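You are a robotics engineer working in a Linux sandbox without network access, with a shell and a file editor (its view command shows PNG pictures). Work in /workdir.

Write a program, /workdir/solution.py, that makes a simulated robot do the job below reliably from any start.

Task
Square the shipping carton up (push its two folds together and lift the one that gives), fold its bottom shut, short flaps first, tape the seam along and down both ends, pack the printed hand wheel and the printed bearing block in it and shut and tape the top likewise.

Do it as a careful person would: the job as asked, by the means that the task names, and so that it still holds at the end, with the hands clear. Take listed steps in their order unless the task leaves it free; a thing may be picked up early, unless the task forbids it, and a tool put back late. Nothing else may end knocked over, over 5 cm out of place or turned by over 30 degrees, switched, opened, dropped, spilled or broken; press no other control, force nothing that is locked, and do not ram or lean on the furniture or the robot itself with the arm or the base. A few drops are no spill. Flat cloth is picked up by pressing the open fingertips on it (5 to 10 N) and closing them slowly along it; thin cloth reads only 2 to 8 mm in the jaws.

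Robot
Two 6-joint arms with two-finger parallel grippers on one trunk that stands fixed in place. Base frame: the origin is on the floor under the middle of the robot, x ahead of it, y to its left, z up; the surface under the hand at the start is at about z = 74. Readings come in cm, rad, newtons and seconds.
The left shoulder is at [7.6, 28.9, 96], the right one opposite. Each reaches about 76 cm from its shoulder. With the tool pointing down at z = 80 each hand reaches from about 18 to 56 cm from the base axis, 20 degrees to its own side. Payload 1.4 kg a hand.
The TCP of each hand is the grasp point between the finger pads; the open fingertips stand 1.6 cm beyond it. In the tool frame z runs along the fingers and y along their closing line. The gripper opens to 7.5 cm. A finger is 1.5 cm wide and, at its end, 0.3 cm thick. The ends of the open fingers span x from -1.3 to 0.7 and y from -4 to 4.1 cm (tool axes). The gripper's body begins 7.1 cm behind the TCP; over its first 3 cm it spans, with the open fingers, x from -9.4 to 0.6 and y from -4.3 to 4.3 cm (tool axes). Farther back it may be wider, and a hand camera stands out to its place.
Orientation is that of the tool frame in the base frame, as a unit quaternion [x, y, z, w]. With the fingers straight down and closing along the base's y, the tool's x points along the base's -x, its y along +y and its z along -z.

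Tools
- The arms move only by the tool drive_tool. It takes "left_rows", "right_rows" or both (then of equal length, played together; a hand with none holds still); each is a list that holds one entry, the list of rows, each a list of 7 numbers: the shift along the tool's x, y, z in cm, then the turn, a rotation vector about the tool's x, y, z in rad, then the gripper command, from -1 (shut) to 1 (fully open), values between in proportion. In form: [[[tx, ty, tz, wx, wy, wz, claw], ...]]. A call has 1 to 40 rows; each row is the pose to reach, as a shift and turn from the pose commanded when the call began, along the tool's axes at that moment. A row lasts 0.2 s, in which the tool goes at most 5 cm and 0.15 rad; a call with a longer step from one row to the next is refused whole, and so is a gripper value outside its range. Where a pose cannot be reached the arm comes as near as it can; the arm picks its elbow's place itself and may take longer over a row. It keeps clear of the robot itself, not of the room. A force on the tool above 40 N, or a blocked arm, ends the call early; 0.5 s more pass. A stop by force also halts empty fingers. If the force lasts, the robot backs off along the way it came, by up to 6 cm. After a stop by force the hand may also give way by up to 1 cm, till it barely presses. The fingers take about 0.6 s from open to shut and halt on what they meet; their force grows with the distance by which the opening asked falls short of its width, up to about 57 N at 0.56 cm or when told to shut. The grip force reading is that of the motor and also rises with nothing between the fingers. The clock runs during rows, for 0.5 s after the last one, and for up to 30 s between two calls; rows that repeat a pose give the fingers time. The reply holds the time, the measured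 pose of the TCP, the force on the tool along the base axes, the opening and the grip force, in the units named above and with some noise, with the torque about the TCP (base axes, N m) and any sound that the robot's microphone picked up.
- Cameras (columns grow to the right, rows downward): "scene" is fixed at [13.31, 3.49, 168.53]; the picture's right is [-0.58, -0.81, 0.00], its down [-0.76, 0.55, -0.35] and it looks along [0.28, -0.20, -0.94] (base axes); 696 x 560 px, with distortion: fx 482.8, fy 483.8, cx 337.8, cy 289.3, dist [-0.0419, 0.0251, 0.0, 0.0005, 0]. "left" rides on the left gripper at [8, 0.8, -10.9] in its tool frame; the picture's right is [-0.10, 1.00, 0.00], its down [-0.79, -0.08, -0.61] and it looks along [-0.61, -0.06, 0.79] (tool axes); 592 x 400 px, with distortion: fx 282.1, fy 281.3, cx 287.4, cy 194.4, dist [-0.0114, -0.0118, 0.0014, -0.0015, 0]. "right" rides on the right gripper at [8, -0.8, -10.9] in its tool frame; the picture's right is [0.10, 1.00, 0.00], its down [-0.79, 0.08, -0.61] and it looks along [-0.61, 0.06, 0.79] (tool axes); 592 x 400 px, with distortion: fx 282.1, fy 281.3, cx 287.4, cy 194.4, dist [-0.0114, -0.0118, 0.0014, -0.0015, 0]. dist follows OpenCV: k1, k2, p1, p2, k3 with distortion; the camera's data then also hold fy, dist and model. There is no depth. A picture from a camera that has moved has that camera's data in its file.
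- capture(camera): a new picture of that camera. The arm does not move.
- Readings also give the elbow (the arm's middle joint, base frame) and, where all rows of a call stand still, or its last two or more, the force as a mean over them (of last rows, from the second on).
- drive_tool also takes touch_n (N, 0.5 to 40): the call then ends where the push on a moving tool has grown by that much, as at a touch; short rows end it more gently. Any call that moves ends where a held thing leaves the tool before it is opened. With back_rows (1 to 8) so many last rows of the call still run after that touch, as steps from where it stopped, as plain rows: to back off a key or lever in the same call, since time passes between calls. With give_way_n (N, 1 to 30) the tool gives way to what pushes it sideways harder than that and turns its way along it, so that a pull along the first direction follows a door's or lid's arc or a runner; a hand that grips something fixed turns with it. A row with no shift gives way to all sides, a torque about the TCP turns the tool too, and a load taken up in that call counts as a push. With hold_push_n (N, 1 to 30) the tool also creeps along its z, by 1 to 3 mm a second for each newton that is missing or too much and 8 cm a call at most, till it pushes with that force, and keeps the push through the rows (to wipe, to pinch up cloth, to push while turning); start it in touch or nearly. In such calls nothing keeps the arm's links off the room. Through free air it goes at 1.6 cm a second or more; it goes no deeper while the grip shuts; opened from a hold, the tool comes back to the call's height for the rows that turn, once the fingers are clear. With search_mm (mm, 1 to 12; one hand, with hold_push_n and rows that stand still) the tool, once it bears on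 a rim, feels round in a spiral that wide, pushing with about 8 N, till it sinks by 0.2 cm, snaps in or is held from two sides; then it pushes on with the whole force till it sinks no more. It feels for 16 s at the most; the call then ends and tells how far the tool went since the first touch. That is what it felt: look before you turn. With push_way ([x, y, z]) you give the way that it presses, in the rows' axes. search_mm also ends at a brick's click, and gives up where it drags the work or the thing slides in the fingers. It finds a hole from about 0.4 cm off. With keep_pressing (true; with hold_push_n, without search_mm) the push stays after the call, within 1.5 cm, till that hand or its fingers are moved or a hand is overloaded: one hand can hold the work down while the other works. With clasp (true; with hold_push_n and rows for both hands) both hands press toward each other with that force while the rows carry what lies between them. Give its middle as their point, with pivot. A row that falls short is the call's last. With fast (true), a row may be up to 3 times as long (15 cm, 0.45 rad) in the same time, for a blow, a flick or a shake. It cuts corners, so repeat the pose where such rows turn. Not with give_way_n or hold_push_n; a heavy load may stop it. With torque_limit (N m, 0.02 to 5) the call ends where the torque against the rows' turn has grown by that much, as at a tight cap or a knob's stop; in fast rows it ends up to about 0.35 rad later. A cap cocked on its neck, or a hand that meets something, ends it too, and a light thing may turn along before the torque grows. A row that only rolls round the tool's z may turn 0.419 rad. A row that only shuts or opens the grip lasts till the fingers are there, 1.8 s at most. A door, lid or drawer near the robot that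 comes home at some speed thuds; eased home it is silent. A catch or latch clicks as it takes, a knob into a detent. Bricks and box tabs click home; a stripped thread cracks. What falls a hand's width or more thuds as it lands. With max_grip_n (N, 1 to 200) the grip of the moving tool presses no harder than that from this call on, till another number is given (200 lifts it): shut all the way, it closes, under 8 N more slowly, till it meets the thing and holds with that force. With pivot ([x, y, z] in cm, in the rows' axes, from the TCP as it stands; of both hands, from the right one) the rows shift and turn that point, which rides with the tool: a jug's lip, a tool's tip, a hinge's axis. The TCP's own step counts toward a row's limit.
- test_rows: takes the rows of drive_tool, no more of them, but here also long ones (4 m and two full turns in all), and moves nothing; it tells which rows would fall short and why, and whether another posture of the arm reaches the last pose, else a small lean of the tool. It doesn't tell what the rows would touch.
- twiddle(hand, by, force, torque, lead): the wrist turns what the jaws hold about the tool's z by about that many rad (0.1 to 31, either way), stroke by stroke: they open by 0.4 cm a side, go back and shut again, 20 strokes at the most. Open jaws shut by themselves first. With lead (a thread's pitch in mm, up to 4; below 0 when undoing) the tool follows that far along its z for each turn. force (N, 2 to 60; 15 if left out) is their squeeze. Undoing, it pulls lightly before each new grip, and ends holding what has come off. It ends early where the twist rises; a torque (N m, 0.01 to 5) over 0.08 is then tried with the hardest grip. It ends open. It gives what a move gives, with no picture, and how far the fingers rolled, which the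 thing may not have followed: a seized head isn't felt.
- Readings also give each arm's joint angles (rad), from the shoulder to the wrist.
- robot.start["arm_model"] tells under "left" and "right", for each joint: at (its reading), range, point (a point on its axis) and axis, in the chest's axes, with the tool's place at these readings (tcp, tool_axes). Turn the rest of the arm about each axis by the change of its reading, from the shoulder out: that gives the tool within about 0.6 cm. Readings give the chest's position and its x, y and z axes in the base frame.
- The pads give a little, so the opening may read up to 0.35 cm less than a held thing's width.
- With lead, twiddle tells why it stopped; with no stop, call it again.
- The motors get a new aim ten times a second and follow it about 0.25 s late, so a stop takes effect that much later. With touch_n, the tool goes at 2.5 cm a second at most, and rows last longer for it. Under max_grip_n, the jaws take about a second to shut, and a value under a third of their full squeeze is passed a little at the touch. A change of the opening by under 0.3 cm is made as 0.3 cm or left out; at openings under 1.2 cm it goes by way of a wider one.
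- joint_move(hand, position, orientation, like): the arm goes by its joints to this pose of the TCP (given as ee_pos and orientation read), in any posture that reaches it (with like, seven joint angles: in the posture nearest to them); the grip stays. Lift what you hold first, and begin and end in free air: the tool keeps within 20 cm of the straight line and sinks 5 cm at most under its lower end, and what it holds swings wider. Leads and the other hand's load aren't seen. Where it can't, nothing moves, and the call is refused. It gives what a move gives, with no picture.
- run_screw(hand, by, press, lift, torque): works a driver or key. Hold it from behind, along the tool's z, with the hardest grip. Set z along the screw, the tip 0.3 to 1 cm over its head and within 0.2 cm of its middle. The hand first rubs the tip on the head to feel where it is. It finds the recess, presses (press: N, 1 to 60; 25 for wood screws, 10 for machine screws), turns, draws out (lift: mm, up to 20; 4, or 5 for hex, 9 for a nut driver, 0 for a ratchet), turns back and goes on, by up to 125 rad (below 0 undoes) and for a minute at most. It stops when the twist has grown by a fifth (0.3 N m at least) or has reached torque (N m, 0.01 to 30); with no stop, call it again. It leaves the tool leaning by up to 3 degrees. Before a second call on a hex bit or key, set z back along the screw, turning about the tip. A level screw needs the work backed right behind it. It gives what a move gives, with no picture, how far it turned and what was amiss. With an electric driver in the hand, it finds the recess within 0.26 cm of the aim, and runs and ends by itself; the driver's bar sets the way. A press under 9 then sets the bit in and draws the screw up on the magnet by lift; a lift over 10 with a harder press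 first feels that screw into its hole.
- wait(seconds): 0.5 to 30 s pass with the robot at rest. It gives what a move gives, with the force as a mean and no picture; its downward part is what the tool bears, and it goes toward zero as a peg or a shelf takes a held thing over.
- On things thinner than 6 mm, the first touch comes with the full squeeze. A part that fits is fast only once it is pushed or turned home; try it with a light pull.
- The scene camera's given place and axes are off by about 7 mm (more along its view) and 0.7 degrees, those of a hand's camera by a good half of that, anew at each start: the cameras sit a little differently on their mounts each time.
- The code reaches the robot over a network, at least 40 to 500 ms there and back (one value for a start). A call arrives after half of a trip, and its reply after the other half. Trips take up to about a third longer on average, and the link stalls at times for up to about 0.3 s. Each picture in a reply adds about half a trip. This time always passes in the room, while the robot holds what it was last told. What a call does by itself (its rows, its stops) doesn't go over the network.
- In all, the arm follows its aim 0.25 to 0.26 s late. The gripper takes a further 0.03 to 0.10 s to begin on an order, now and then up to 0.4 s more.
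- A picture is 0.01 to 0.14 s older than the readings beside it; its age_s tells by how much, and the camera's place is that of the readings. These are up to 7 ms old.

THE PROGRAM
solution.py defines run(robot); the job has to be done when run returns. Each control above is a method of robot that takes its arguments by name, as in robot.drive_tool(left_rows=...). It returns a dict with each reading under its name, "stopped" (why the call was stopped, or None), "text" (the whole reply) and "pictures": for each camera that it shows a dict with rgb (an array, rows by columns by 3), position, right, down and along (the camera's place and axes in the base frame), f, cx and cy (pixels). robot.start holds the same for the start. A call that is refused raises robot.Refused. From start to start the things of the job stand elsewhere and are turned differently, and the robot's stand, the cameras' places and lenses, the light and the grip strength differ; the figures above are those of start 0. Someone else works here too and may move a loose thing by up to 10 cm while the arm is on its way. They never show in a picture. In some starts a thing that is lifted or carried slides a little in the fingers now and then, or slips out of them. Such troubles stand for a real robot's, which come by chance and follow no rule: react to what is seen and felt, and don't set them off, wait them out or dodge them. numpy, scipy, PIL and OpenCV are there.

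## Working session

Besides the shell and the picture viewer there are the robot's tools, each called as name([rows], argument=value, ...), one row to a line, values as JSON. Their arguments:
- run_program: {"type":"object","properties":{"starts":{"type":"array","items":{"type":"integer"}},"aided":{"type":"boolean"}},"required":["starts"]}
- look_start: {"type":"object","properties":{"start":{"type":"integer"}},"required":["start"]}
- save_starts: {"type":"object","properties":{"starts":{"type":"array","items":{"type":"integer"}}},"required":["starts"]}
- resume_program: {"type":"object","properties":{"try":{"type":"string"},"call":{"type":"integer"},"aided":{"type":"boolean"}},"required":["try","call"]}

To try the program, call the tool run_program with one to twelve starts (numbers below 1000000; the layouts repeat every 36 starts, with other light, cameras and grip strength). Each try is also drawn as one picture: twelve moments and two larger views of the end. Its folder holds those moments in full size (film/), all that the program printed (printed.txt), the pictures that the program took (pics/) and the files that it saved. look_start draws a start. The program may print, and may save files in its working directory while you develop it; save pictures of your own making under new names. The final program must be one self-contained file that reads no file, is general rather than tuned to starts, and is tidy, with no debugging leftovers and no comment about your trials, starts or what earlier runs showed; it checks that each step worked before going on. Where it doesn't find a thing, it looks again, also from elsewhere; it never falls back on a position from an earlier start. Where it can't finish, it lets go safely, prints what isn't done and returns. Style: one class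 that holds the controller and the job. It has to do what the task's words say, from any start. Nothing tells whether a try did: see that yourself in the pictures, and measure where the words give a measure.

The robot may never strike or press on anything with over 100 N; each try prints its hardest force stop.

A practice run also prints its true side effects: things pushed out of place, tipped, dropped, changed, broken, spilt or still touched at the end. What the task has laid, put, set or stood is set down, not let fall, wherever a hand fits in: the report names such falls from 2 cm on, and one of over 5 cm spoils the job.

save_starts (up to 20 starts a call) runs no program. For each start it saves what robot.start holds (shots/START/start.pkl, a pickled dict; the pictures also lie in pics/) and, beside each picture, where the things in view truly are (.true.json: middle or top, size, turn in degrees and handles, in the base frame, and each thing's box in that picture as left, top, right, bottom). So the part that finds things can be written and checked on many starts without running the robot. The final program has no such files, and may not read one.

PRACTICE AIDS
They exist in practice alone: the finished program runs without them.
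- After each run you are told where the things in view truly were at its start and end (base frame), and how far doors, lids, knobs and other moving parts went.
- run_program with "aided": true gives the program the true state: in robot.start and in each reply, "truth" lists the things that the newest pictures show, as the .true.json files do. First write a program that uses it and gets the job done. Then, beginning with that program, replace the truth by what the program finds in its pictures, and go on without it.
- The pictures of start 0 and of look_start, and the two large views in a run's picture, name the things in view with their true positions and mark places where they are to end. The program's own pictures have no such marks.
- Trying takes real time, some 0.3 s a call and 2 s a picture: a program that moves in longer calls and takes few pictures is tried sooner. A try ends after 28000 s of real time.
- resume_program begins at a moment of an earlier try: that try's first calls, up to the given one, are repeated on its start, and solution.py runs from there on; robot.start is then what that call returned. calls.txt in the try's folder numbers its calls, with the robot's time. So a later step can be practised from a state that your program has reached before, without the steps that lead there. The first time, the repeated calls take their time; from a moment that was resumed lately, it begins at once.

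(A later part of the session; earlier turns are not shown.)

View /tmp/a.png

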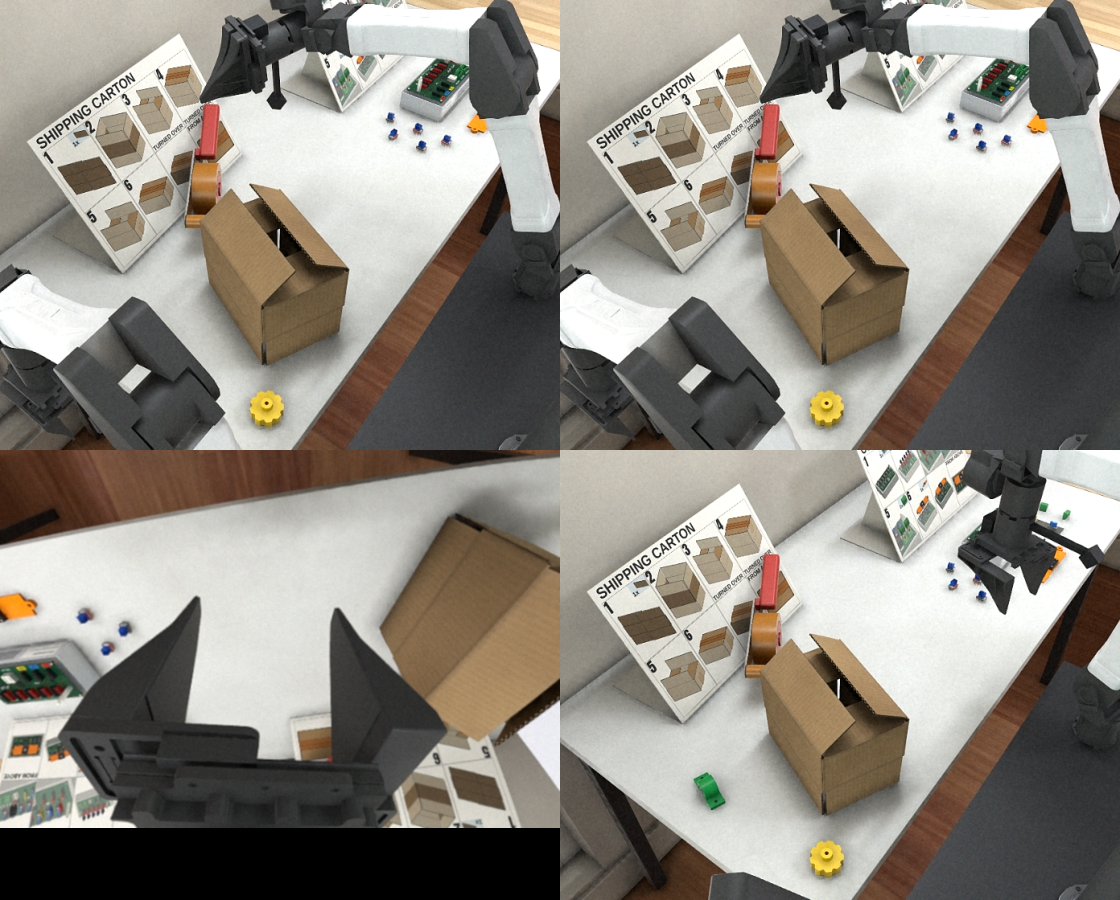

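```bash
cd /workdir && ls && wc -l src/*.py && diff -r src /tmp/src_114 && echo same; ls runs | tail -5
```

```text
__pycache__
dev
log.txt
pics
runs
shots
solution.py
src
start0
   281 src/1_geo.py
   286 src/1z_vision.py
   264 src/2_ctrl.py
   236 src/3_see.py
   589 src/4_steps.py
   357 src/5_tape.py
  2013 total
same
114_start153
114_start176
114_start179
114_start195
114_start197
```

```bash
cd /workdir && cat src/4_steps.py
```

```text
    # ---------------------------------------------------------------- the wheel and the block

    def grasps(self, name, thing, most_tilt=50):
        """Poses from which to take a part, the most upright first."""
        found = []
        yaws = [(thing.yaw + flip + skew, abs(skew)) for flip in (0, 180) for skew in (0, -20, 20)]
        for (yaw, skew), pitch, roll, along in product(
                yaws if name == "block" else [(yaw, 0) for yaw in range(-150, 151, 15)],
                (0, 15, -15, 30, -30, 40, 48), (0, 12, -12), (0, -2.2) if name == "block" else (0,)):
            tilt = np.hypot(pitch, roll)
            if tilt <= most_tilt:
                place = thing.centre * V(1, 1, 0) + (TABLE + 0.9 + abs(roll) / 20) * Z
                place = place + along * heading(thing.yaw) * np.sign(cos(yaw - thing.yaw))
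                R = Rz(yaw) @ Ry(-pitch) @ Rx(roll) @ DOWN
                place = place + (R[:, 2] * V(1, 1, 0)) * 0.8
                cost = abs(pitch) + 2 * abs(roll) + skew - 8 * along + (name == "wheel") * abs(yaw) / 30
                found.append((cost, (place - R @ TIP, R)))
        return [pose for _, pose in sorted(found, key=lambda grasp: grasp[0])]

    def best_grasp(self, name, then, most_tilt=50):
        """Ease, and the hand and pose (or None) for taking a part, such that then(hand, grip) finds a way on."""
        thing, best = self.things[name], (0, None)
        for pose, hand in product(self.grasps(name, thing, most_tilt), HANDS):
            if inverse(hand, pose)[1] > 0.02:
                ease = self.ease(hand, [pose, self.above(pose)], 7.5, (name, "arm"))
                ease *= 0.5 ** sum(by == hand and max(apart(pose, other) / V(3, 0.5)) < 1 for by, other in self.failed_grasps)
                if ease > best[0]:
                    ease = min(ease, then(hand, self.in_hand(thing, pose))[0])
                best = max(best, (ease, (hand, pose)), key=lambda option: option[0])
                if ease >= 0.7:
                    break
        return best

    @staticmethod
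    def in_hand(thing, pose):
        """A thing's middle and axes in the tool's axes."""
        return pose[1].T @ (thing.centre - pose[0]), pose[1].T @ Rz(thing.yaw)

    def placing(self, hand, name, grip, spot):
        """Ease and pose for setting a part down at a spot."""
        middle, axes = grip
        radial = azimuth(spot - SHOULDER * V(1, -SIDE[hand], 1)) - azimuth(axes[1]) + 90
        options = []
        for off in (0, -25, 25, -50, 50):
            R = Rz(radial + off) @ axes.T
            down = (spot + 0.2 * Z - R @ middle, R)
            options.append((self.ease(hand, [down, self.above(down)], 7, (name, "arm")) - abs(off) / 500, down))
        return max(options, key=lambda option: option[0])

    @staticmethod
    def above(pose, height=6):
        return pose[0] + height * unit(Z - pose[1][:, 2]), pose[1]

    def pick(self, name, then, most_tilt=50):
        """Takes a part. Gives the hand and how it holds the part."""
        grasp = self.best_grasp(name, then, most_tilt)[1]
        if grasp is None:
            raise Trouble("the " + name + " is out of reach")
        (hand, pose), planned = grasp, self.things[name]
        self.failed_grasps.append(grasp)
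        self.give_room(hand)
        self.travel({hand: (*self.above(pose), 7.5)})
        thing = self.see_close(hand, name)
        turn = Rz(thing.yaw - planned.yaw)
        pose = (thing.centre + turn @ (pose[0] - planned.centre), turn @ pose[1])
        self.follow({hand: [self.above(pose, 4), pose]}, speed=1.5)
        del self.things[name]
        if self.grip(0, hand, force=25) < 0.6:
            self.follow({hand: [(*pose, 7.5), self.above(pose)]})
            raise Trouble("the fingers missed the " + name)
        grip = self.in_hand(thing, pose)
        self.failed_grasps.pop()
        self.load[hand] = np.array([[*grip[0], 1.2]])
        self.put_down[hand] = lambda: self.set_down(hand, name, grip, thing.centre)
        self.follow({hand: [self.above(pose, 3.2)]})
        return hand, grip

    def free_spot(self, name, outlines, hands):
        """The best place for a part outside these outlines and near to these hands, and how much better it is."""
        spots = np.array([self.things[name].centre] + [
            (x, y, TABLE + SIZE[name][2] / 2) for x in np.arange(self.edge + 3.5, 62, 1)
            for y in np.arange(self.side - 3.5, -35, -1) if x < self.foot(y) - 4 or y > self.leaflet.centre[1] + 28])
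        hulls = [cv2.convexHull(np.float32(outline[..., :2]).reshape(-1, 2)) for outline in outlines + [panels(self.carton)]]
        room = np.array([min(-cv2.pointPolygonTest(hull, tuple(spot[:2]), True) for hull in hulls) for spot in spots])
        room -= SIZE[name][0] / 2
        for ball in np.vstack([thing_balls(other, thing) for other, thing in self.things.items() if other != name]):
            room[1:] = np.minimum(room[1:], np.linalg.norm(spots[1:] - ball[:3], axis=1) - ball[3] - 3.5)
        far = sum(np.maximum(np.hypot(spots[:, 0] - 6, spots[:, 1] - 30 * SIDE[hand]) - 54, 0) for hand in hands)
        brink = np.maximum(5.5 - np.minimum(spots[:, 0] - self.edge, self.side - spots[:, 1]), 0)
        merit = np.minimum(room, 2.5) - 0.25 * (far + np.maximum(29 - spots[:, 0], 0)) - 0.3 * brink
        best = 1 + np.argmax((merit - 0.01 * np.linalg.norm(spots - spots[0], axis=1))[1:])
        return spots[best], merit[best] - merit[0]

    def store(self, name, spot):
        hand, grip = self.pick(name, lambda hand, grip: self.placing(hand, name, grip, spot))
        self.set_down(hand, name, grip, spot)

    def set_down(self, hand, name, grip, spot):
        load, self.load[hand] = self.load[hand], None
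        pose = self.placing(hand, name, grip, spot)[1]
        self.load[hand] = load
        self.travel({hand: self.above(pose, 3.2)}, speed=2)
        self.follow({hand: [pose]}, speed=1.2)
        self.let_go(hand, name)
        self.things[name] = Thing(spot, azimuth(pose[1] @ grip[1][:, 0]))
        self.follow({hand: [self.above(pose)]}, hold=0)

    def let_go(self, hand, name):
        if self.now[hand + "_width"] < 0.6:
            raise Trouble("the " + name + " slipped out")
        self.grip(min(self.now[hand + "_width"] + 1.6, 7.5), hand)
        self.load[hand] = None
        del self.put_down[hand]

    def clear_away(self, outlines):
        """Moves the parts that lie within these outlines or far off."""
        for name in sorted(set(PARTS) & set(self.things), key=lambda part: -self.things[part].centre[0]):
            spot, gain = self.free_spot(name, outlines, ("left",))
            if gain > 1.3:
                self.store(name, spot)

    def packing(self, hand, name, grip):
        """Ease and poses for setting a part on the carton's floor: the block along one long wall, the wheel along the other."""
        middle, axes = grip
        centre, along = self.carton.centre * V(1, 1, 0), heading(self.long_axis())
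        aside = np.cross(Z, along) * (-1 if name == "block" else 1)
        options = []
        for pitch in (0, 8, 15, 20):
            R = leaning(along, pitch)
            tilted = Rot.from_rotvec(np.cross(aside, Z) * np.radians(11)).as_matrix() @ R
            height = TABLE + 2 * BOARD + 0.3 + np.abs((tilted @ axes)[2]) @ SIZE[name] / 2 - (tilted @ middle)[2]
            place = centre + (0.19 * pitch - 0.2) * along
            poses = [(place + (TABLE + 22) * Z, leaning(along, pitch + 12)), (place + (TABLE + 13) * Z, R),
                     (place + aside * (3.2 if name == "block" else 2.2) + height * Z, tilted)]
            level = np.degrees(np.arccos(min((R @ axes)[2, 2], 1)))
            options.append((self.ease(hand, poses, 3.0, ("carton", "arm", name)) - pitch / 200 - level / 150, poses))
        return max(options, key=lambda option: option[0])

    def pack(self, name):
        def then(hand, grip):
            return self.packing(hand, name, grip)
        direct, spot = self.best_grasp(name, then, 33)[0], self.free_spot(name, [], HANDS)[0]
        if direct < min(0.5, self.best_grasp(name, lambda hand, grip: self.placing(hand, name, grip, spot))[0]):
            self.store(name, spot)
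        hand, grip = self.pick(name, then, 33)
        poses = then(hand, grip)[1]
        self.travel({hand: poses[0]}, speed=3)
        self.follow({hand: poses[1:]}, speed=1.2)
        if apart(self.reading(hand), poses[2])[0] > 2.5:
            raise Trouble("the " + name + " does not go into the carton")
        self.let_go(hand, name)
        self.packed.add(name)
        self.follow({hand: [poses[1], poses[0]]}, hold=0)
        self.find(name)

    # ---------------------------------------------------------------- the flat carton

    def plan_stands(self):
        """Chooses where the carton stands to be taped, bottom up and top up: a place and a yaw for each."""
        found, things, self.things = self.carton, self.things, {}
        self.load["right"] = self.gun_load(GUN_HOLD, GUN_GRIP)
        least = min(max(self.gun_pose(self.gun_home, DOWN)[0][1] + 29, -15), self.side - 12)
        for top in (False, True):
            def stand(x, y, yaw):
                self.carton = resting((x, y), Rz(yaw) @ (np.eye(3) if top else BOTTOM_UP), 90, (90, 90, 90 * top, 0))
            options, best = [], (-99, None)
            for x, y, yaw in product(max(self.edge + 11.5, 39) + np.arange(0, 7, 1.5),
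                                     np.arange(least, min(6, self.side - 11), 2), range(-40, -10, 3)):
                stand(x, y, yaw)
                q, reach = self.gun_joints(FAR_WAY + NEAR_WAY)
                room = self.clearance("right", q, 2.2, ("carton", "arm")).min()
                options.append((min(room, 12 * reach - 1, 2) - (0.01 if top else 0.1) * y + 0.02 * yaw - 0.05 * x, x, y, yaw))
            for merit, x, y, yaw in sorted(options, reverse=True):
                if merit > best[0]:
                    stand(x, y, yaw)
                    ease = min(self.flap_press()[0], self.anchor_press()[0])
                    stand(x, y, yaw - 5)
                    ease = min(ease, self.fold_way("left", True)[0] + 0.5) if merit + 2 * ease - 2 > best[0] else ease
                    best = max(best, (merit + 2 * ease - 2, (V(x, y, 0), yaw)), key=lambda option: option[0])
            self.stands[top] = best[1]
        self.carton, self.things, self.load["right"] = found, things, None

    def work_room(self):
        """The outlines that the standing carton takes until the parts are packed."""
        (stand, yaw), place = self.stands[False], self.square_place()
        states = [(place, 90, 45), (place, 90, 90), (place, 61, 140), (self.pack_place(), 0, 90)]
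        states += [(place + f * (stand - place), 90 + f * wrap(yaw - 90, 180), 90) for f in (0.25, 0.5, 0.75, 1)]
        return [panels(resting(at, Rz(turn) @ BOTTOM_UP, shear, (0, 0, 0, 0))) for at, turn, shear in states]

    def flat_way(self):
        """Places and yaws through which the flat carton slides to where it can be squared."""
        gun = thing_balls("gun", self.things["gun"])
        start, yaw = self.carton.centre, azimuth(self.carton.axes[:, 2])

        def gun_room(place, turn):
            R = Rz(turn) @ self.fold_grip("right", 0)
            tip = place * V(1, 1, 0) - (LONG + SHORT + 1.5) * heading(turn + 90) + TABLE * Z
            middles, radii = arm_balls("right", inverse("right", (tip - R @ TIP, R))[0], 0)
            return (np.linalg.norm(middles[:, None] - gun[:, :3], axis=-1) - gun[:, 3] - radii[:, None]).min()
        end = V(min(max(45.5, self.edge + 12), self.foot(V(-30, 0)).min() - 14), min(self.side - 30, -17), start[2])
        while gun_room(end, 0) < 2 and end[1] < self.side - 22.5:
            end[1] += 0.5
        if (abs(yaw) < 7 and -1.5 < start[0] - end[0] < 3.5 and -2 < start[1] - end[1] < 4 and start[1] < self.side - 21.5
                and gun_room(start, yaw) > min(0.5, gun_room(end, 0) - 1)):
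            return [(start, yaw)]
        best = (-99, None)
        for bulge in product((0, -3, -6, -9), (0, 3, 6)):
            way = [(start + f * (end - start) + sin(180 * f) * V(*bulge, 0), (1 - f) * yaw) for f in np.linspace(0, 1, 9)]
            room = 2.0
            for place, turn in way[1:-1]:
                box = (place + 2.5 * Z, Rz(turn), V(12.4, 18.3, 3))
                corners = place + V(*product((-12.4, 12.4), (-18.3, 18.3), [0])) @ Rz(turn).T
                room = min(room, (box_distance(gun[:, :3], box) - gun[:, 3]).min(), place[0] - self.edge - 9,
                           (self.foot(corners[:, 1]) - corners[:, 0]).min())
            best = max(best, (room - 0.1 * np.linalg.norm(bulge), way), key=lambda option: option[0])
        return best[1]

    def make_room(self, way):
        outlines = [panels(resting(place, Rz(yaw) @ LYING, 2, (0, 0, 0, 0))) for place, yaw in way]
        place, yaw = way[-1]
        hand = place + np.array(list(product((-2, 3), (18, 23), [0]))) @ Rz(yaw).T
        self.clear_away(outlines + [hand] + self.work_room())

    def slide_along(self, way):
        """Presses on the flat carton with both hands and slides it through places and yaws."""
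        yaw = way[0][1]
        spot = heading(90 - np.clip(yaw / 2, -45, 45)) * (12 if abs(yaw) > 45 else 15)

        def presses(hand, back, tilt):
            tips = np.array([(place + Rz(turn) @ (SIDE[hand] * spot - back * X)) * V(1, 1, 0) for place, turn in way])
            drags = [unit(b - a + 1e-6) for a, b in zip(tips, tips[1:])]
            stops = [(tips[0], 4, 0 * Z), (tips[0], 0.5, 0 * Z), (tips[0], -0.3, -4 * Z),
                     *[(tip + 0.5 * drag, -0.3, 2 * drag - 4 * Z) for tip, drag in zip(tips[1:], drags)],
                     (tips[-1], 0.3, 0 * Z), (tips[-1], 4, 0 * Z)]
            return [(*touching(hand, tip + (TABLE + 0.9 + height) * Z,
                               leaning(unit(tip - V(6, 30 * SIDE[hand], 0)), tilt), force), 0) for tip, height, force in stops]
        ways = {hand: max([(self.ease(hand, presses(hand, back, tilt), 0) - back / 30 - tilt / 300, presses(hand, back, tilt))
                           for back, tilt in product((0, 4) if abs(yaw) < 45 else (0,), (15, 28, 40))],
                          key=lambda option: option[0])[1] for hand in HANDS}
        self.travel({hand: ways[hand][0] for hand in HANDS})
        self.check_carton()
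        self.follow({hand: ways[hand][1:-2] for hand in HANDS}, speed=1.2, hold=2)
        self.follow({hand: ways[hand][-2:] for hand in HANDS}, speed=1.2, hold=0)
        self.carton = resting(way[-1][0], LYING, self.carton.shear, self.carton.flaps)

    def fold_grip(self, hand, yaw, tilt=35):
        """The tool's axes for pushing on a fold of the lying carton."""
        return Rz(yaw) @ Rx(-SIDE[hand] * tilt) @ Ry(-15 * (hand == "right")) @ DOWN

    def at_fold(self, hand, place, force=(0, 0, 0), tilt=35):
        """The command that puts the shut fingertips at a place beside the lying carton."""
< truncated lines 252-352 >
...------------------------------------------------------------- the standing carton

    def long_axis(self, near=0):
        return near + wrap(azimuth(self.carton.axes[:, 0]) - near, 180)

    def rim(self):
        """The middle of the carton's upper end, level with the hinges of the long flaps."""
        return self.carton.centre + WALL * Z

    def top_is_up(self):
        return self.carton.axes[2, 2] > 0.5

    def flap(self, inward):
        """The angle of the upper flap that folds this way."""
        return self.carton.flaps[int(self.top_is_up()), np.argmax(np.array([Y, -X, -Y, X]) @ self.carton.axes.T @ inward)]

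    def set_flaps(self, long, angle):
        flaps = self.carton.flaps.copy()
        flaps[int(self.top_is_up()), 1 - long::2] = angle
        self.carton = self.carton._replace(flaps=flaps)

    def stands_at(self, place, yaw, leeway=1.0):
        return abs(wrap(yaw - self.long_axis(), 180)) < 4.5 * leeway and np.linalg.norm((place - self.rim())[:2]) < 1.8 * leeway

    def turn(self, place, yaw):
        """Takes the standing carton by a long flap and sets it at this place, with its long axis along this yaw."""
        start, options = self.rim(), []
        shift = (place - start) * V(1, 1, 0)
        least = wrap(yaw - self.long_axis(), 180)
        for twist, hand, wall, lean, tilt in product([least] + [least - np.sign(least) * 180] * int(abs(least) > 50),
                                                     HANDS[::-1], (1, -1), (1, -1), (25, 12, 38)):
            along = heading(self.long_axis())
            R = leaning(lean * along, tilt)
            bent = self.flap(wall * np.cross(along, Z))
            spot = wall * (SHORT - 3 * sin(bent)) * np.cross(Z, along) - 2 * lean * along + 6.2 * Z
            way = [(start + spot + 4.5 * Z - 2 * lean * along, R, 4.9), (start + spot, R, 4.9)]
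            way += [(start + f * shift + Rz(f * twist) @ spot + min(1, 8 * f, 8 - 8 * f) * Z, Rz(f * twist) @ R, 0)
                    for f in np.linspace(0.1, 1, 10)]
            way.append((way[-1][0] + 4.2 * Z - Rz(twist) @ along * 2 * lean, way[-1][1], 4.9))
            cost = abs(twist) / 1000 + abs(tilt - 25) / 200 + max(abs(bent) - 10, 0) / 8
            options.append((self.ease(hand, way, 4.9) - cost, hand, way, twist))
        _, hand, way, twist = max(options, key=lambda option: option[0])
        self.give_room(hand)
        self.travel({hand: way[0]})
        self.check_carton()
        self.follow({hand: way[1:2]}, speed=1.5)
        self.pinch(hand)
        self.follow({hand: way[2:-1]}, speed=1.5, turn=0.1, hold=2)
        self.grip(4.9, hand)
        self.follow({hand: way[-1:]}, speed=1.5, hold=0)
        self.carton = self.carton._replace(centre=self.carton.centre + shift, axes=Rz(twist) @ self.carton.axes)

    def twist(self):
        """Both hands take the short flaps, bend the walls past square for a time, and tuck the flaps in at square,
        with the pads of the outer fingers, which don't slip."""
        start, yaw, shear = self.rim(), self.long_axis(90), self.carton.shear
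        shift = (self.square_place() - start) * V(1, 1, 0)
        over = 140 if shear < 95 else 70
        stops = [(0, shear, 4.5, 6), (0, shear, 0, 6), *[(f, shear + f * (over - shear), 0.5, 0) for f in np.linspace(0, 1, 6)],
                 (1, (over + 92) / 2, 0.5, 0), (1, 92, 0, 0)]
        tucks = [(0, 5.7, 0, 0), (15, 5.7, 3, 12), (30, 5.7, 8, 16), (45, 5.6, 14, 18), (60, 5.5, 20, 19), (80, 5.3, 24, 21),
                 (100, 5.1, 25, 22), (70, 5.3, 20, 5), (40, 5.7, 12, 0), (10, 9.5, 5, 0)]

        def grips(hand, tilt):
            poses, inward = [], -SIDE[hand] * Y
            for share, angle, lift, width in stops:
                turn = yaw + share * (90 - yaw) - 0.6 * max(angle - 92, 0)
                wall = heading(turn + angle - 180)
                place = start + share * shift + SIDE[hand] * LONG * heading(turn) + (5.8 + lift) * Z - (1 + lift / 2.5) * wall
                poses.append((place, leaning(wall, tilt), width))
            for angle, radius, bend, moment in tucks:
                place = start + shift - LONG * inward - 0.4 * Z + radius * (inward * sin(angle) + Z * cos(angle))
                R = Rx(-SIDE[hand] * bend) @ leaning(X, np.interp(angle, (20, 70), (tilt, 10)))
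                force = (inward * cos(angle) - Z * sin(angle)) * moment / radius
                poses.append((*touching(hand, place, R, force, V(0, SIDE[hand] * 1.9, 1.6)), 3.8))
            return poses
        ways = self.best_pair({hand: [grips(hand, tilt) for tilt in (20, 10, 30, 40)] for hand in HANDS}, 4.5)
        self.travel({hand: ways[hand][0] for hand in HANDS})
        self.check_carton()
        self.follow({hand: ways[hand][1:2] for hand in HANDS}, speed=1.5)
        self.pinch(*HANDS)
        self.follow({hand: ways[hand][2:8] for hand in HANDS}, speed=1.2, turn=0.1)
        for _ in range(2):
            self.wait(29 if shear < 70 else 8)
        self.follow({hand: ways[hand][8:10] for hand in HANDS}, speed=1.2, turn=0.1, hold=2)
        self.grip(3.8, *HANDS)
        self.carton = resting(start + shift, Rz(90) @ BOTTOM_UP, 90, (0, 0, 0, 0))
        self.follow({hand: ways[hand][10:14] for hand in HANDS}, speed=1, hold=0)
        self.jammed = self.tip("left")[1] - self.tip("right")[1] > 14.5
        if self.jammed:
            self.follow({hand: [way[9][:2], (way[9][0] + 4.5 * Z, way[9][1])] for hand, way in ways.items()}, speed=1, hold=0)
            raise Trouble("the short flaps don't fold")
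        self.follow({hand: ways[hand][14:] for hand in HANDS}, speed=1, hold=0)
        self.set_flaps(0, 50)

    def spread(self):
        """Bends the long flaps outward from within, one with each hand: leaning in, they bar the short ones."""
        along = heading(self.long_axis(90))

        def pushes(hand, far, tilt):
            out, R = SIDE[hand] * far * np.cross(along, Z), leaning(-SIDE[hand] * along, tilt)
            stops = [(28, 11, 0), (28, 6, 0), (0, 5.6, 0), (-10, 5.6, 3), (-20, 5.6, 4), (0, 5.6, 0), (28, 6, 0), (28, 11, 0)]
            return [(*touching(hand, self.rim() + (SHORT - 0.3 - 5.6 * sin(angle)) * out + height * Z, R, force * out), 0)
                    for angle, height, force in stops]
        ways = max((self.best_pair({hand: [pushes(hand, far, tilt) for tilt in (35, 45, 55)] for hand in HANDS}, 0)
                    for far in (1, -1)), key=lambda pair: min(self.ease(hand, pair[hand], 0) for hand in HANDS))
        self.travel({hand: ways[hand][0] for hand in HANDS})
        self.follow({hand: ways[hand][1:5] for hand in HANDS}, speed=1, hold=10)
        self.follow({hand: ways[hand][5:] for hand in HANDS}, speed=1.2, hold=0)
        self.jammed = False

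    def inward(self, hand, long):
        """The way in which the flap on a hand's side folds."""
        return -SIDE[hand] * heading(self.long_axis(0) + 90 if long else self.long_axis(90))

    def fold_way(self, hand, long, fresh=HANDS):
        """Ease, and stops in and out, for one hand to fold the flap on its side. Fresh creases are broken in turn,
        while the other hand backs the light carton: low on its own flap, where that won't give, or on the wall."""
        inward = self.inward(hand, long)
        hinge = self.rim() - inward * SHORT if long else self.rim() - inward * LONG - 0.4 * Z

        def on_flap(angle, radius, share, gap=0.3):
            normal = inward * cos(angle) - Z * sin(angle)
            tilt = 52 if long else np.interp(angle, (25, 75, 145), (50, 35, 23))
            return (hinge + radius * (inward * sin(angle) + Z * cos(angle)) - gap * normal, tilt,
                    normal * share * CREASE[long] / radius)

        def backing(depth, height, angle, radius, share, gap=0.3):
            return hinge + height * Z + (depth - gap) * inward, 50, inward * cos(angle) * share * CREASE[long] / radius
        clear = (0, 5.8, 0, 2.5)
        half = [clear, (0, 5.8, 0, 0.8), (14, 5.8, 1.1), (28, 5.9, 1.5), (42, 5.8, 1.5)]
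        whole = half + [(57, 5.6, 1.3), (73, 5.3, 1.2), (90, 5, 1.2), (65, 5.3, 0.2), (35, 5.8, 0, 2.5)]
        turns = [(pusher, whole, (0, -1.3)) for pusher in fresh]
        if len(fresh) == 2:
            turns[:1] = [("right", half, (0.3, 2.5)), ("left", whole, (0.9, 1.5))]
        way_in = [on_flap(*stop) if hand == pusher else backing(*back, *stop)
                  for pusher, stops, back in turns for stop in stops + [clear]] + [on_flap(10, 5.8, 0, 2.5)]
        if long:
            stops = [(45, 5.4, 0), (65, 5, 0.4), (90, 4.7, 1.2)]
            back = [(75, 4.8, 0.6), (60, 5, 0.3), (40, 5.3, 0), (20, 5.5, 0, 3)]
        else:
            sprung = self.flap(inward)
            last = (130 if self.top_is_up() else 145) + (sprung > 60) * np.clip(1.6 * (92 - sprung), -10, 20)
            stops = [(45, 5.6, 0), (75, 5, 0.6), (90, 4.5, 1.05), (105, 4.2, 1.15), (120, 4, 1.15), (last, 4, 1.25)]
            back = [(last - 10, 4, 0.4), (105, 4.3, 0.2), (90, 4.5, 0), (60, 5, 0), (30, 5.5, 0, 3)]
        options = []
        for skew in range(0, 41, 8):
            ways = [[(*touching(hand, place, Ry(-skew) @ leaning(inward, tilt), force), 1.5, place, force @ inward)
                     for place, tilt, force in way]
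                    for way in (way_in + [on_flap(*stop) for stop in stops], [on_flap(*stop) for stop in back])]
            options.append((self.ease(hand, ways[0] + ways[1], 1.5) - skew / 200, *ways))
        return max(options, key=lambda option: option[0])

    def fold(self, long):
        """Both hands fold a pair of flaps in from the sides, and hold them until the creases have set. Where they push
        against each other, the soft arms are driven on until the fingertips have got as far as they should."""
        fresh = [hand for hand in HANDS if self.flap(self.inward(hand, long)) < (35 if long else 20)]
        ways = {hand: self.fold_way(hand, long, fresh) for hand in HANDS}
        self.travel({hand: ways[hand][1][0] for hand in HANDS})
        self.check_carton()
        self.jammed = not long  # until the flaps are seen to have folded
        self.short_folds *= not long
        inward, trim, way = np.array([self.inward(hand, long) for hand in HANDS]), np.zeros(2), []
        for stops in zip(*[ways[hand][1][1:] for hand in HANDS]):
            steered = stops[0][4] > 2.5
            for _ in range(3 if steered else 1):
                way.append([(stop[0] + more * along, stop[1]) for stop, more, along in zip(stops, trim, inward)])
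                if not steered:
                    trim = 0.4 * trim
                    break
                self.follow(dict(zip(HANDS, zip(*way))), speed=1)
                if max(V(*self.now[hand + "_wrist_force"]) @ along for hand, along in zip(HANDS, inward)) < -21:
                    raise Trouble("the flaps jam")
                way, lag = [], V(*[(stop[3] - self.tip(hand)) @ along for hand, stop, along in zip(HANDS, stops, inward)])
                trim = np.clip(trim + 0.8 * lag, -1, 3)
                if lag.sum() < 1:
                    break
        self.follow(dict(zip(HANDS, zip(*way))), speed=1)
        self.wait(27 if long or self.top_is_up() else 4)
        self.follow({hand: ways[hand][2] for hand in HANDS}, speed=1.2, hold=0)
        self.set_flaps(long, 53 if long else 90)
        self.short_folds += not long

    def clasp(self, stops):
        """Clasps the long walls with the pads of the outer fingers, and gives each hand's poses from there on. A stop
        is the share of the way, the place between the pads, the carton's yaw, the gap to its walls and the force."""
        def poses(hand, pitches):
            for share, place, yaw, gap, force in stops:
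                outward = SIDE[hand] * heading(90 + yaw)
                R = Rz(yaw) @ Ry(-np.interp(share, (0, 0.6, 1), pitches)) @ Rx(-SIDE[hand] * 33) @ DOWN
                pad = place + outward * (SHORT + BOARD / 2 + gap)
                yield *touching(hand, pad, R, -force * outward, V(0, SIDE[hand] * 3.75, 1.6)), 7.5
        ways = self.best_pair({hand: [list(poses(hand, pitches)) for pitches in product((30, 40, 15), (0, 12, 25), (10, 25, 35))]
                               for hand in HANDS}, 7.5)
        self.travel({hand: ways[hand][0] for hand in HANDS})
        self.check_carton()
        self.follow({hand: ways[hand][1:3] for hand in HANDS}, speed=0.8)
        return {hand: ways[hand][3:] for hand in HANDS}

    def shove(self, place, yaw):
        """Slides the carton to a place and a yaw when its long flaps are folded."""
        shift, twist = (place - self.rim()) * V(1, 1, 0), wrap(yaw - self.long_axis(), 180)
        stops = [(0, 3, 0, 7), (0, 1, 0, 0), *[(f, 0, 5, 0) for f in np.linspace(0, 1, 7)], (1, 1, 0, 0), (1, 3, 0, 7)]
        turns = [self.long_axis() + twist * stop[0] for stop in stops]
        ways = self.clasp([(share, self.rim() + share * shift - 2 * heading(turn) + (lift - 1.9) * Z, turn, gap, force)
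                           for turn, (share, gap, force, lift) in zip(turns, stops)])
        self.follow(ways, speed=1, hold=0)
        self.carton = self.carton._replace(centre=self.carton.centre + shift, axes=Rz(twist) @ self.carton.axes)

    def tip_over(self):
        """Clasps the carton at its near upper corners. Lifted there, it swings its far lower edge back; then it is
        rolled over that edge onto its far wall."""
        self.set_flaps(0, 90)
        self.set_flaps(1, 90)
        carton, yaw, tall = self.carton, self.long_axis(), WALL + FLAP
        edge = np.clip(self.edge + 17, 44, self.foot(carton.centre[1] + V(-8, 8)).min() - 12) - tall
        corner, stops = carton.axes.T @ (Rz(yaw) @ V(2.1 - LONG, 0, WALL - 1.9)), []
        for share, gap, force, lift in [
                (0, 3, 0, 3), (0, 1, 0, 0), (0, 0, 5, 0), *[(f, 0, 5, 0.5 + 3 * f) for f in np.linspace(0.1, 0.6, 6)],
                *[(f, 0, 5, 0) for f in np.linspace(0.6, 1, 5)], (1, 0, 5, -1.3), (1, 1, 0, -1), (1, 3, 0, 3)]:
            turn = yaw * max(1 - share / 0.6, 0)
            x = np.interp(share, (0, 0.6, 1), (carton.centre[0] + LONG, edge - 2, edge))
            x += tall * sin(90 * share) - LONG * cos(90 * share)
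            tipped = resting((x, carton.centre[1]), Rz(turn) @ Ry(90 * share) @ Rz(-yaw) @ carton.axes, 90, carton.flaps)
            stops.append((share, tipped.centre + tipped.axes @ corner + lift * Z, turn, gap, force))
        ways = self.clasp(stops)
        self.follow({hand: ways[hand][:6] for hand in HANDS}, speed=1, hold=3)
        self.follow({hand: ways[hand][6:-2] for hand in HANDS}, speed=1)
        self.follow({hand: ways[hand][-2:] for hand in HANDS}, speed=0.8, hold=0)
        self.carton = tipped

    def square_place(self):
        x, y, _ = np.minimum(self.stands[False][0], 45)
        return V(x, min(y, max(self.side - 24, x - 55)), 0)

    def pack_place(self):
        return V(np.clip(self.edge + 10.5, 39.5, 45), min(self.stands[False][0][1], max(self.side - 22, -10), -5), 0)
```

```bash
cd /workdir && sed -n 250,354p src/4_steps.py
```

```text
    def at_fold(self, hand, place, force=(0, 0, 0), tilt=35):
        """The command that puts the shut fingertips at a place beside the lying carton."""
        return (*touching(hand, place, self.fold_grip(hand, azimuth(self.carton.axes[:, 2]), tilt), force), 0)

    def set_on_table(self, hand, place):
        """Lowers the fingertips to a place on the table. Gives the place at which the hand feels it."""
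        if not self.touch(hand, self.at_fold(hand, place - 1.5 * Z), 2.8):
            raise Trouble("the " + hand + " hand does not find the table")
        return self.tip(hand)

    def open_up(self):
        way = self.flat_way()
        self.make_room(way)
        if len(way) > 1:
            self.slide_along(way)
        else:
            self.crease_height = 0.3 + (self.crease_height + self.open_flat(self.crease_height) - 0.3) % 1.1

    def open_flat(self, height):
        """Pushes the two folds together, lifts the right one and carries it over the top. The right fingertips have
        to meet the fold at the height of its crease: gives how much higher to try next."""
        left, middle = self.carton.axes[:, 0], self.carton.centre * V(1, 1, 0) + TABLE * Z
        places = {hand: middle + SIDE[hand] * (LONG + SHORT + 1.6) * left for hand in HANDS}
        self.travel({hand: self.at_fold(hand, places[hand] + 4.5 * Z) for hand in HANDS})
        self.check_carton()
        corner, fold = (self.set_on_table(hand, places[hand]) for hand in HANDS)
        fold, start = fold + height * Z, fold
        self.follow({"left": [self.at_fold("left", corner, -3 * Z)], "right": [self.at_fold("right", fold + 0.3 * Z)]})
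        for way in np.arange(0.35, 7.5, 0.35):
            self.follow({"right": [self.at_fold("right", fold + way * left)]}, hold=2)
            met = way > 1 and V(*self.now["right_wrist_force"]) @ left < -4
            if met:
                break
            fold[2] += np.clip(start[2] + height - self.tip("right")[2], -0.3, 0.3) * 0.6
        fold, span = self.tip("right"), np.linalg.norm(self.tip("left") - self.tip("right"))

        def arc(angle, force, out=0):
            place = fold + 2 * SHORT * left + (2 * SHORT + out) * (Z * sin(angle) - left * cos(angle))
            return self.at_fold("right", place, force * unit(corner - place))
        if met:
            stops = ((0, 5), (7, 8), (10, 14), (10, 19), (20, 17), (34, 12))
            self.follow({"right": [arc(*stop) for stop in stops],
                         "left": [self.at_fold("left", corner, -3 * Z - 0.6 * force * left) for _, force in stops]}, speed=0.5, hold=2)
        stiff = met and np.linalg.norm(self.tip("left") - self.tip("right")) > span - 1.6
        if not met:
            way = [self.at_fold("right", fold + 4 * Z)]
        elif stiff:
            self.follow({"right": [arc(20, 8)], "left": [self.at_fold("left", corner, -2 * Z)]}, speed=1, hold=0)
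            way = [arc(3, 3), arc(2, 0, 2), arc(15, 0, 3)]
        else:
            self.follow({"right": [arc(45, 6), arc(65, 2), arc(85, 2, -0.8), arc(107, 2, -1.2)],
                         "left": [self.at_fold("left", corner, -2 * Z, tilt) for tilt in (35, 40, 48, 52)]}, speed=1)
            self.wait(25)
            way = [arc(85, 0, -0.8), arc(65, 0), arc(52, 0), arc(47, 0, 4)]
            self.carton = resting(corner - left * (LONG + 4.4), self.carton.axes, 55, self.carton.flaps)
        self.follow({"right": way}, speed=1, hold=0)
        self.follow({"left": [self.shifted("left", 2 * left + 4 * Z)]}, hold=0)
        return 0.15 if stiff else -0.1 if met else -0.23

    def stand_up(self):
        """Takes the lying carton by the uppermost flap of its near end and stands it on its far end."""
        carton, options = self.carton, []
        taped = carton.axes[0, 2] < 0
        away = carton.axes[:, 2] * (-1 if taped else 1)
        if taped:
            end, deep, tall, back = self.pack_place(), 2 * LONG, 2 * WALL - 0.4, 0
        else:
            end, deep, tall, back = self.square_place(), 2 * SHORT * sin(carton.shear), FLAP + 2 * WALL, SHORT * cos(carton.shear)
        yaw = azimuth(away)
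        for hand, aside, steep, flat in product(HANDS[::-1], (0,) if taped else (0, 2.5, -2.5), (80, 74), (10, 16, 22, 30)):
            def hold(share, tipped, pitch, lift=0.0, width=0.0, out=0.0):
                R = Rz(yaw * (1 - share)) @ Ry(min(pitch, steep)) @ frame(X, SIDE[hand] * Y)
                swing = deep * sin(min(tipped, flat - 10)) * away
                hinge = ((1 - share) * (first + swing) + share * last) * V(1, 1, 0)
                height = TABLE + BOARD / 2 + deep * cos(tipped) + tall * sin(tipped) + lift
                return hinge + height * Z - (4.9 + out) * R[:, 2], R, width
            first = carton.centre + Rz(yaw) @ V(0.4 * taped - WALL, aside - back, 0)
            last = end + V(deep / 2, aside - back, 0)
            sink = 0.4 - 4.9 * sin(flat)
            way = [hold(0, 0, flat + 14, sink + 3, 7, 5.5), hold(0, 0, flat + 7, sink - 1.8, 7, 5.5), hold(0, 0, flat, sink, 7),
                   hold(0, 0, flat, sink, 2.5), hold(0, flat - 10, flat), hold(0.1, flat - 2, flat), hold(0.35, 36, 40, 0.5), hold(0.55, 52, 55, 1),
                   hold(0.75, 70, 72, 1.5), hold(1, 90, 80, 2.5), hold(1, 90, 80, 1.6)]
            leave = [hold(1, 90, 76, 0, 4.5, 3), hold(1, 90, 66, 0, 4.5, 5.5), hold(1, 90, 59, 2.3, 2.5, 7.7)]
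            options.append((self.ease(hand, way + leave, 4.5) - flat / 100 - abs(aside) / 100, hand, way, leave))
        _, hand, way, leave = max(options, key=lambda option: option[0])
        self.give_room(hand)
        self.travel({hand: way[0]})
        self.check_carton()
        self.follow({hand: way[1:4]}, speed=1.5, hold=0)
        self.follow({hand: way[4:5]}, speed=1, hold=0, max_grip_n=30)
        self.pinch(hand)
        self.follow({hand: way[5:]}, speed=1.2, turn=0.08, hold=2)
        self.grip(4.5, hand)
        self.follow({hand: leave}, speed=1.5, hold=0)
        self.carton = resting(end, Ry(90) @ Rz(-yaw) @ carton.axes, carton.shear, carton.flaps)

    def pinch(self, *hands):
        if self.grip(0, *hands, force=30) < 0.12:
            self.grip(5, *hands)
            self.follow({hand: [self.above(self.aim(hand))] for hand in hands}, hold=0)
            raise Trouble("the fingers missed the flap")

    # ---------------------------------------------------------------- the standing carton

    def long_axis(self, near=0):
```

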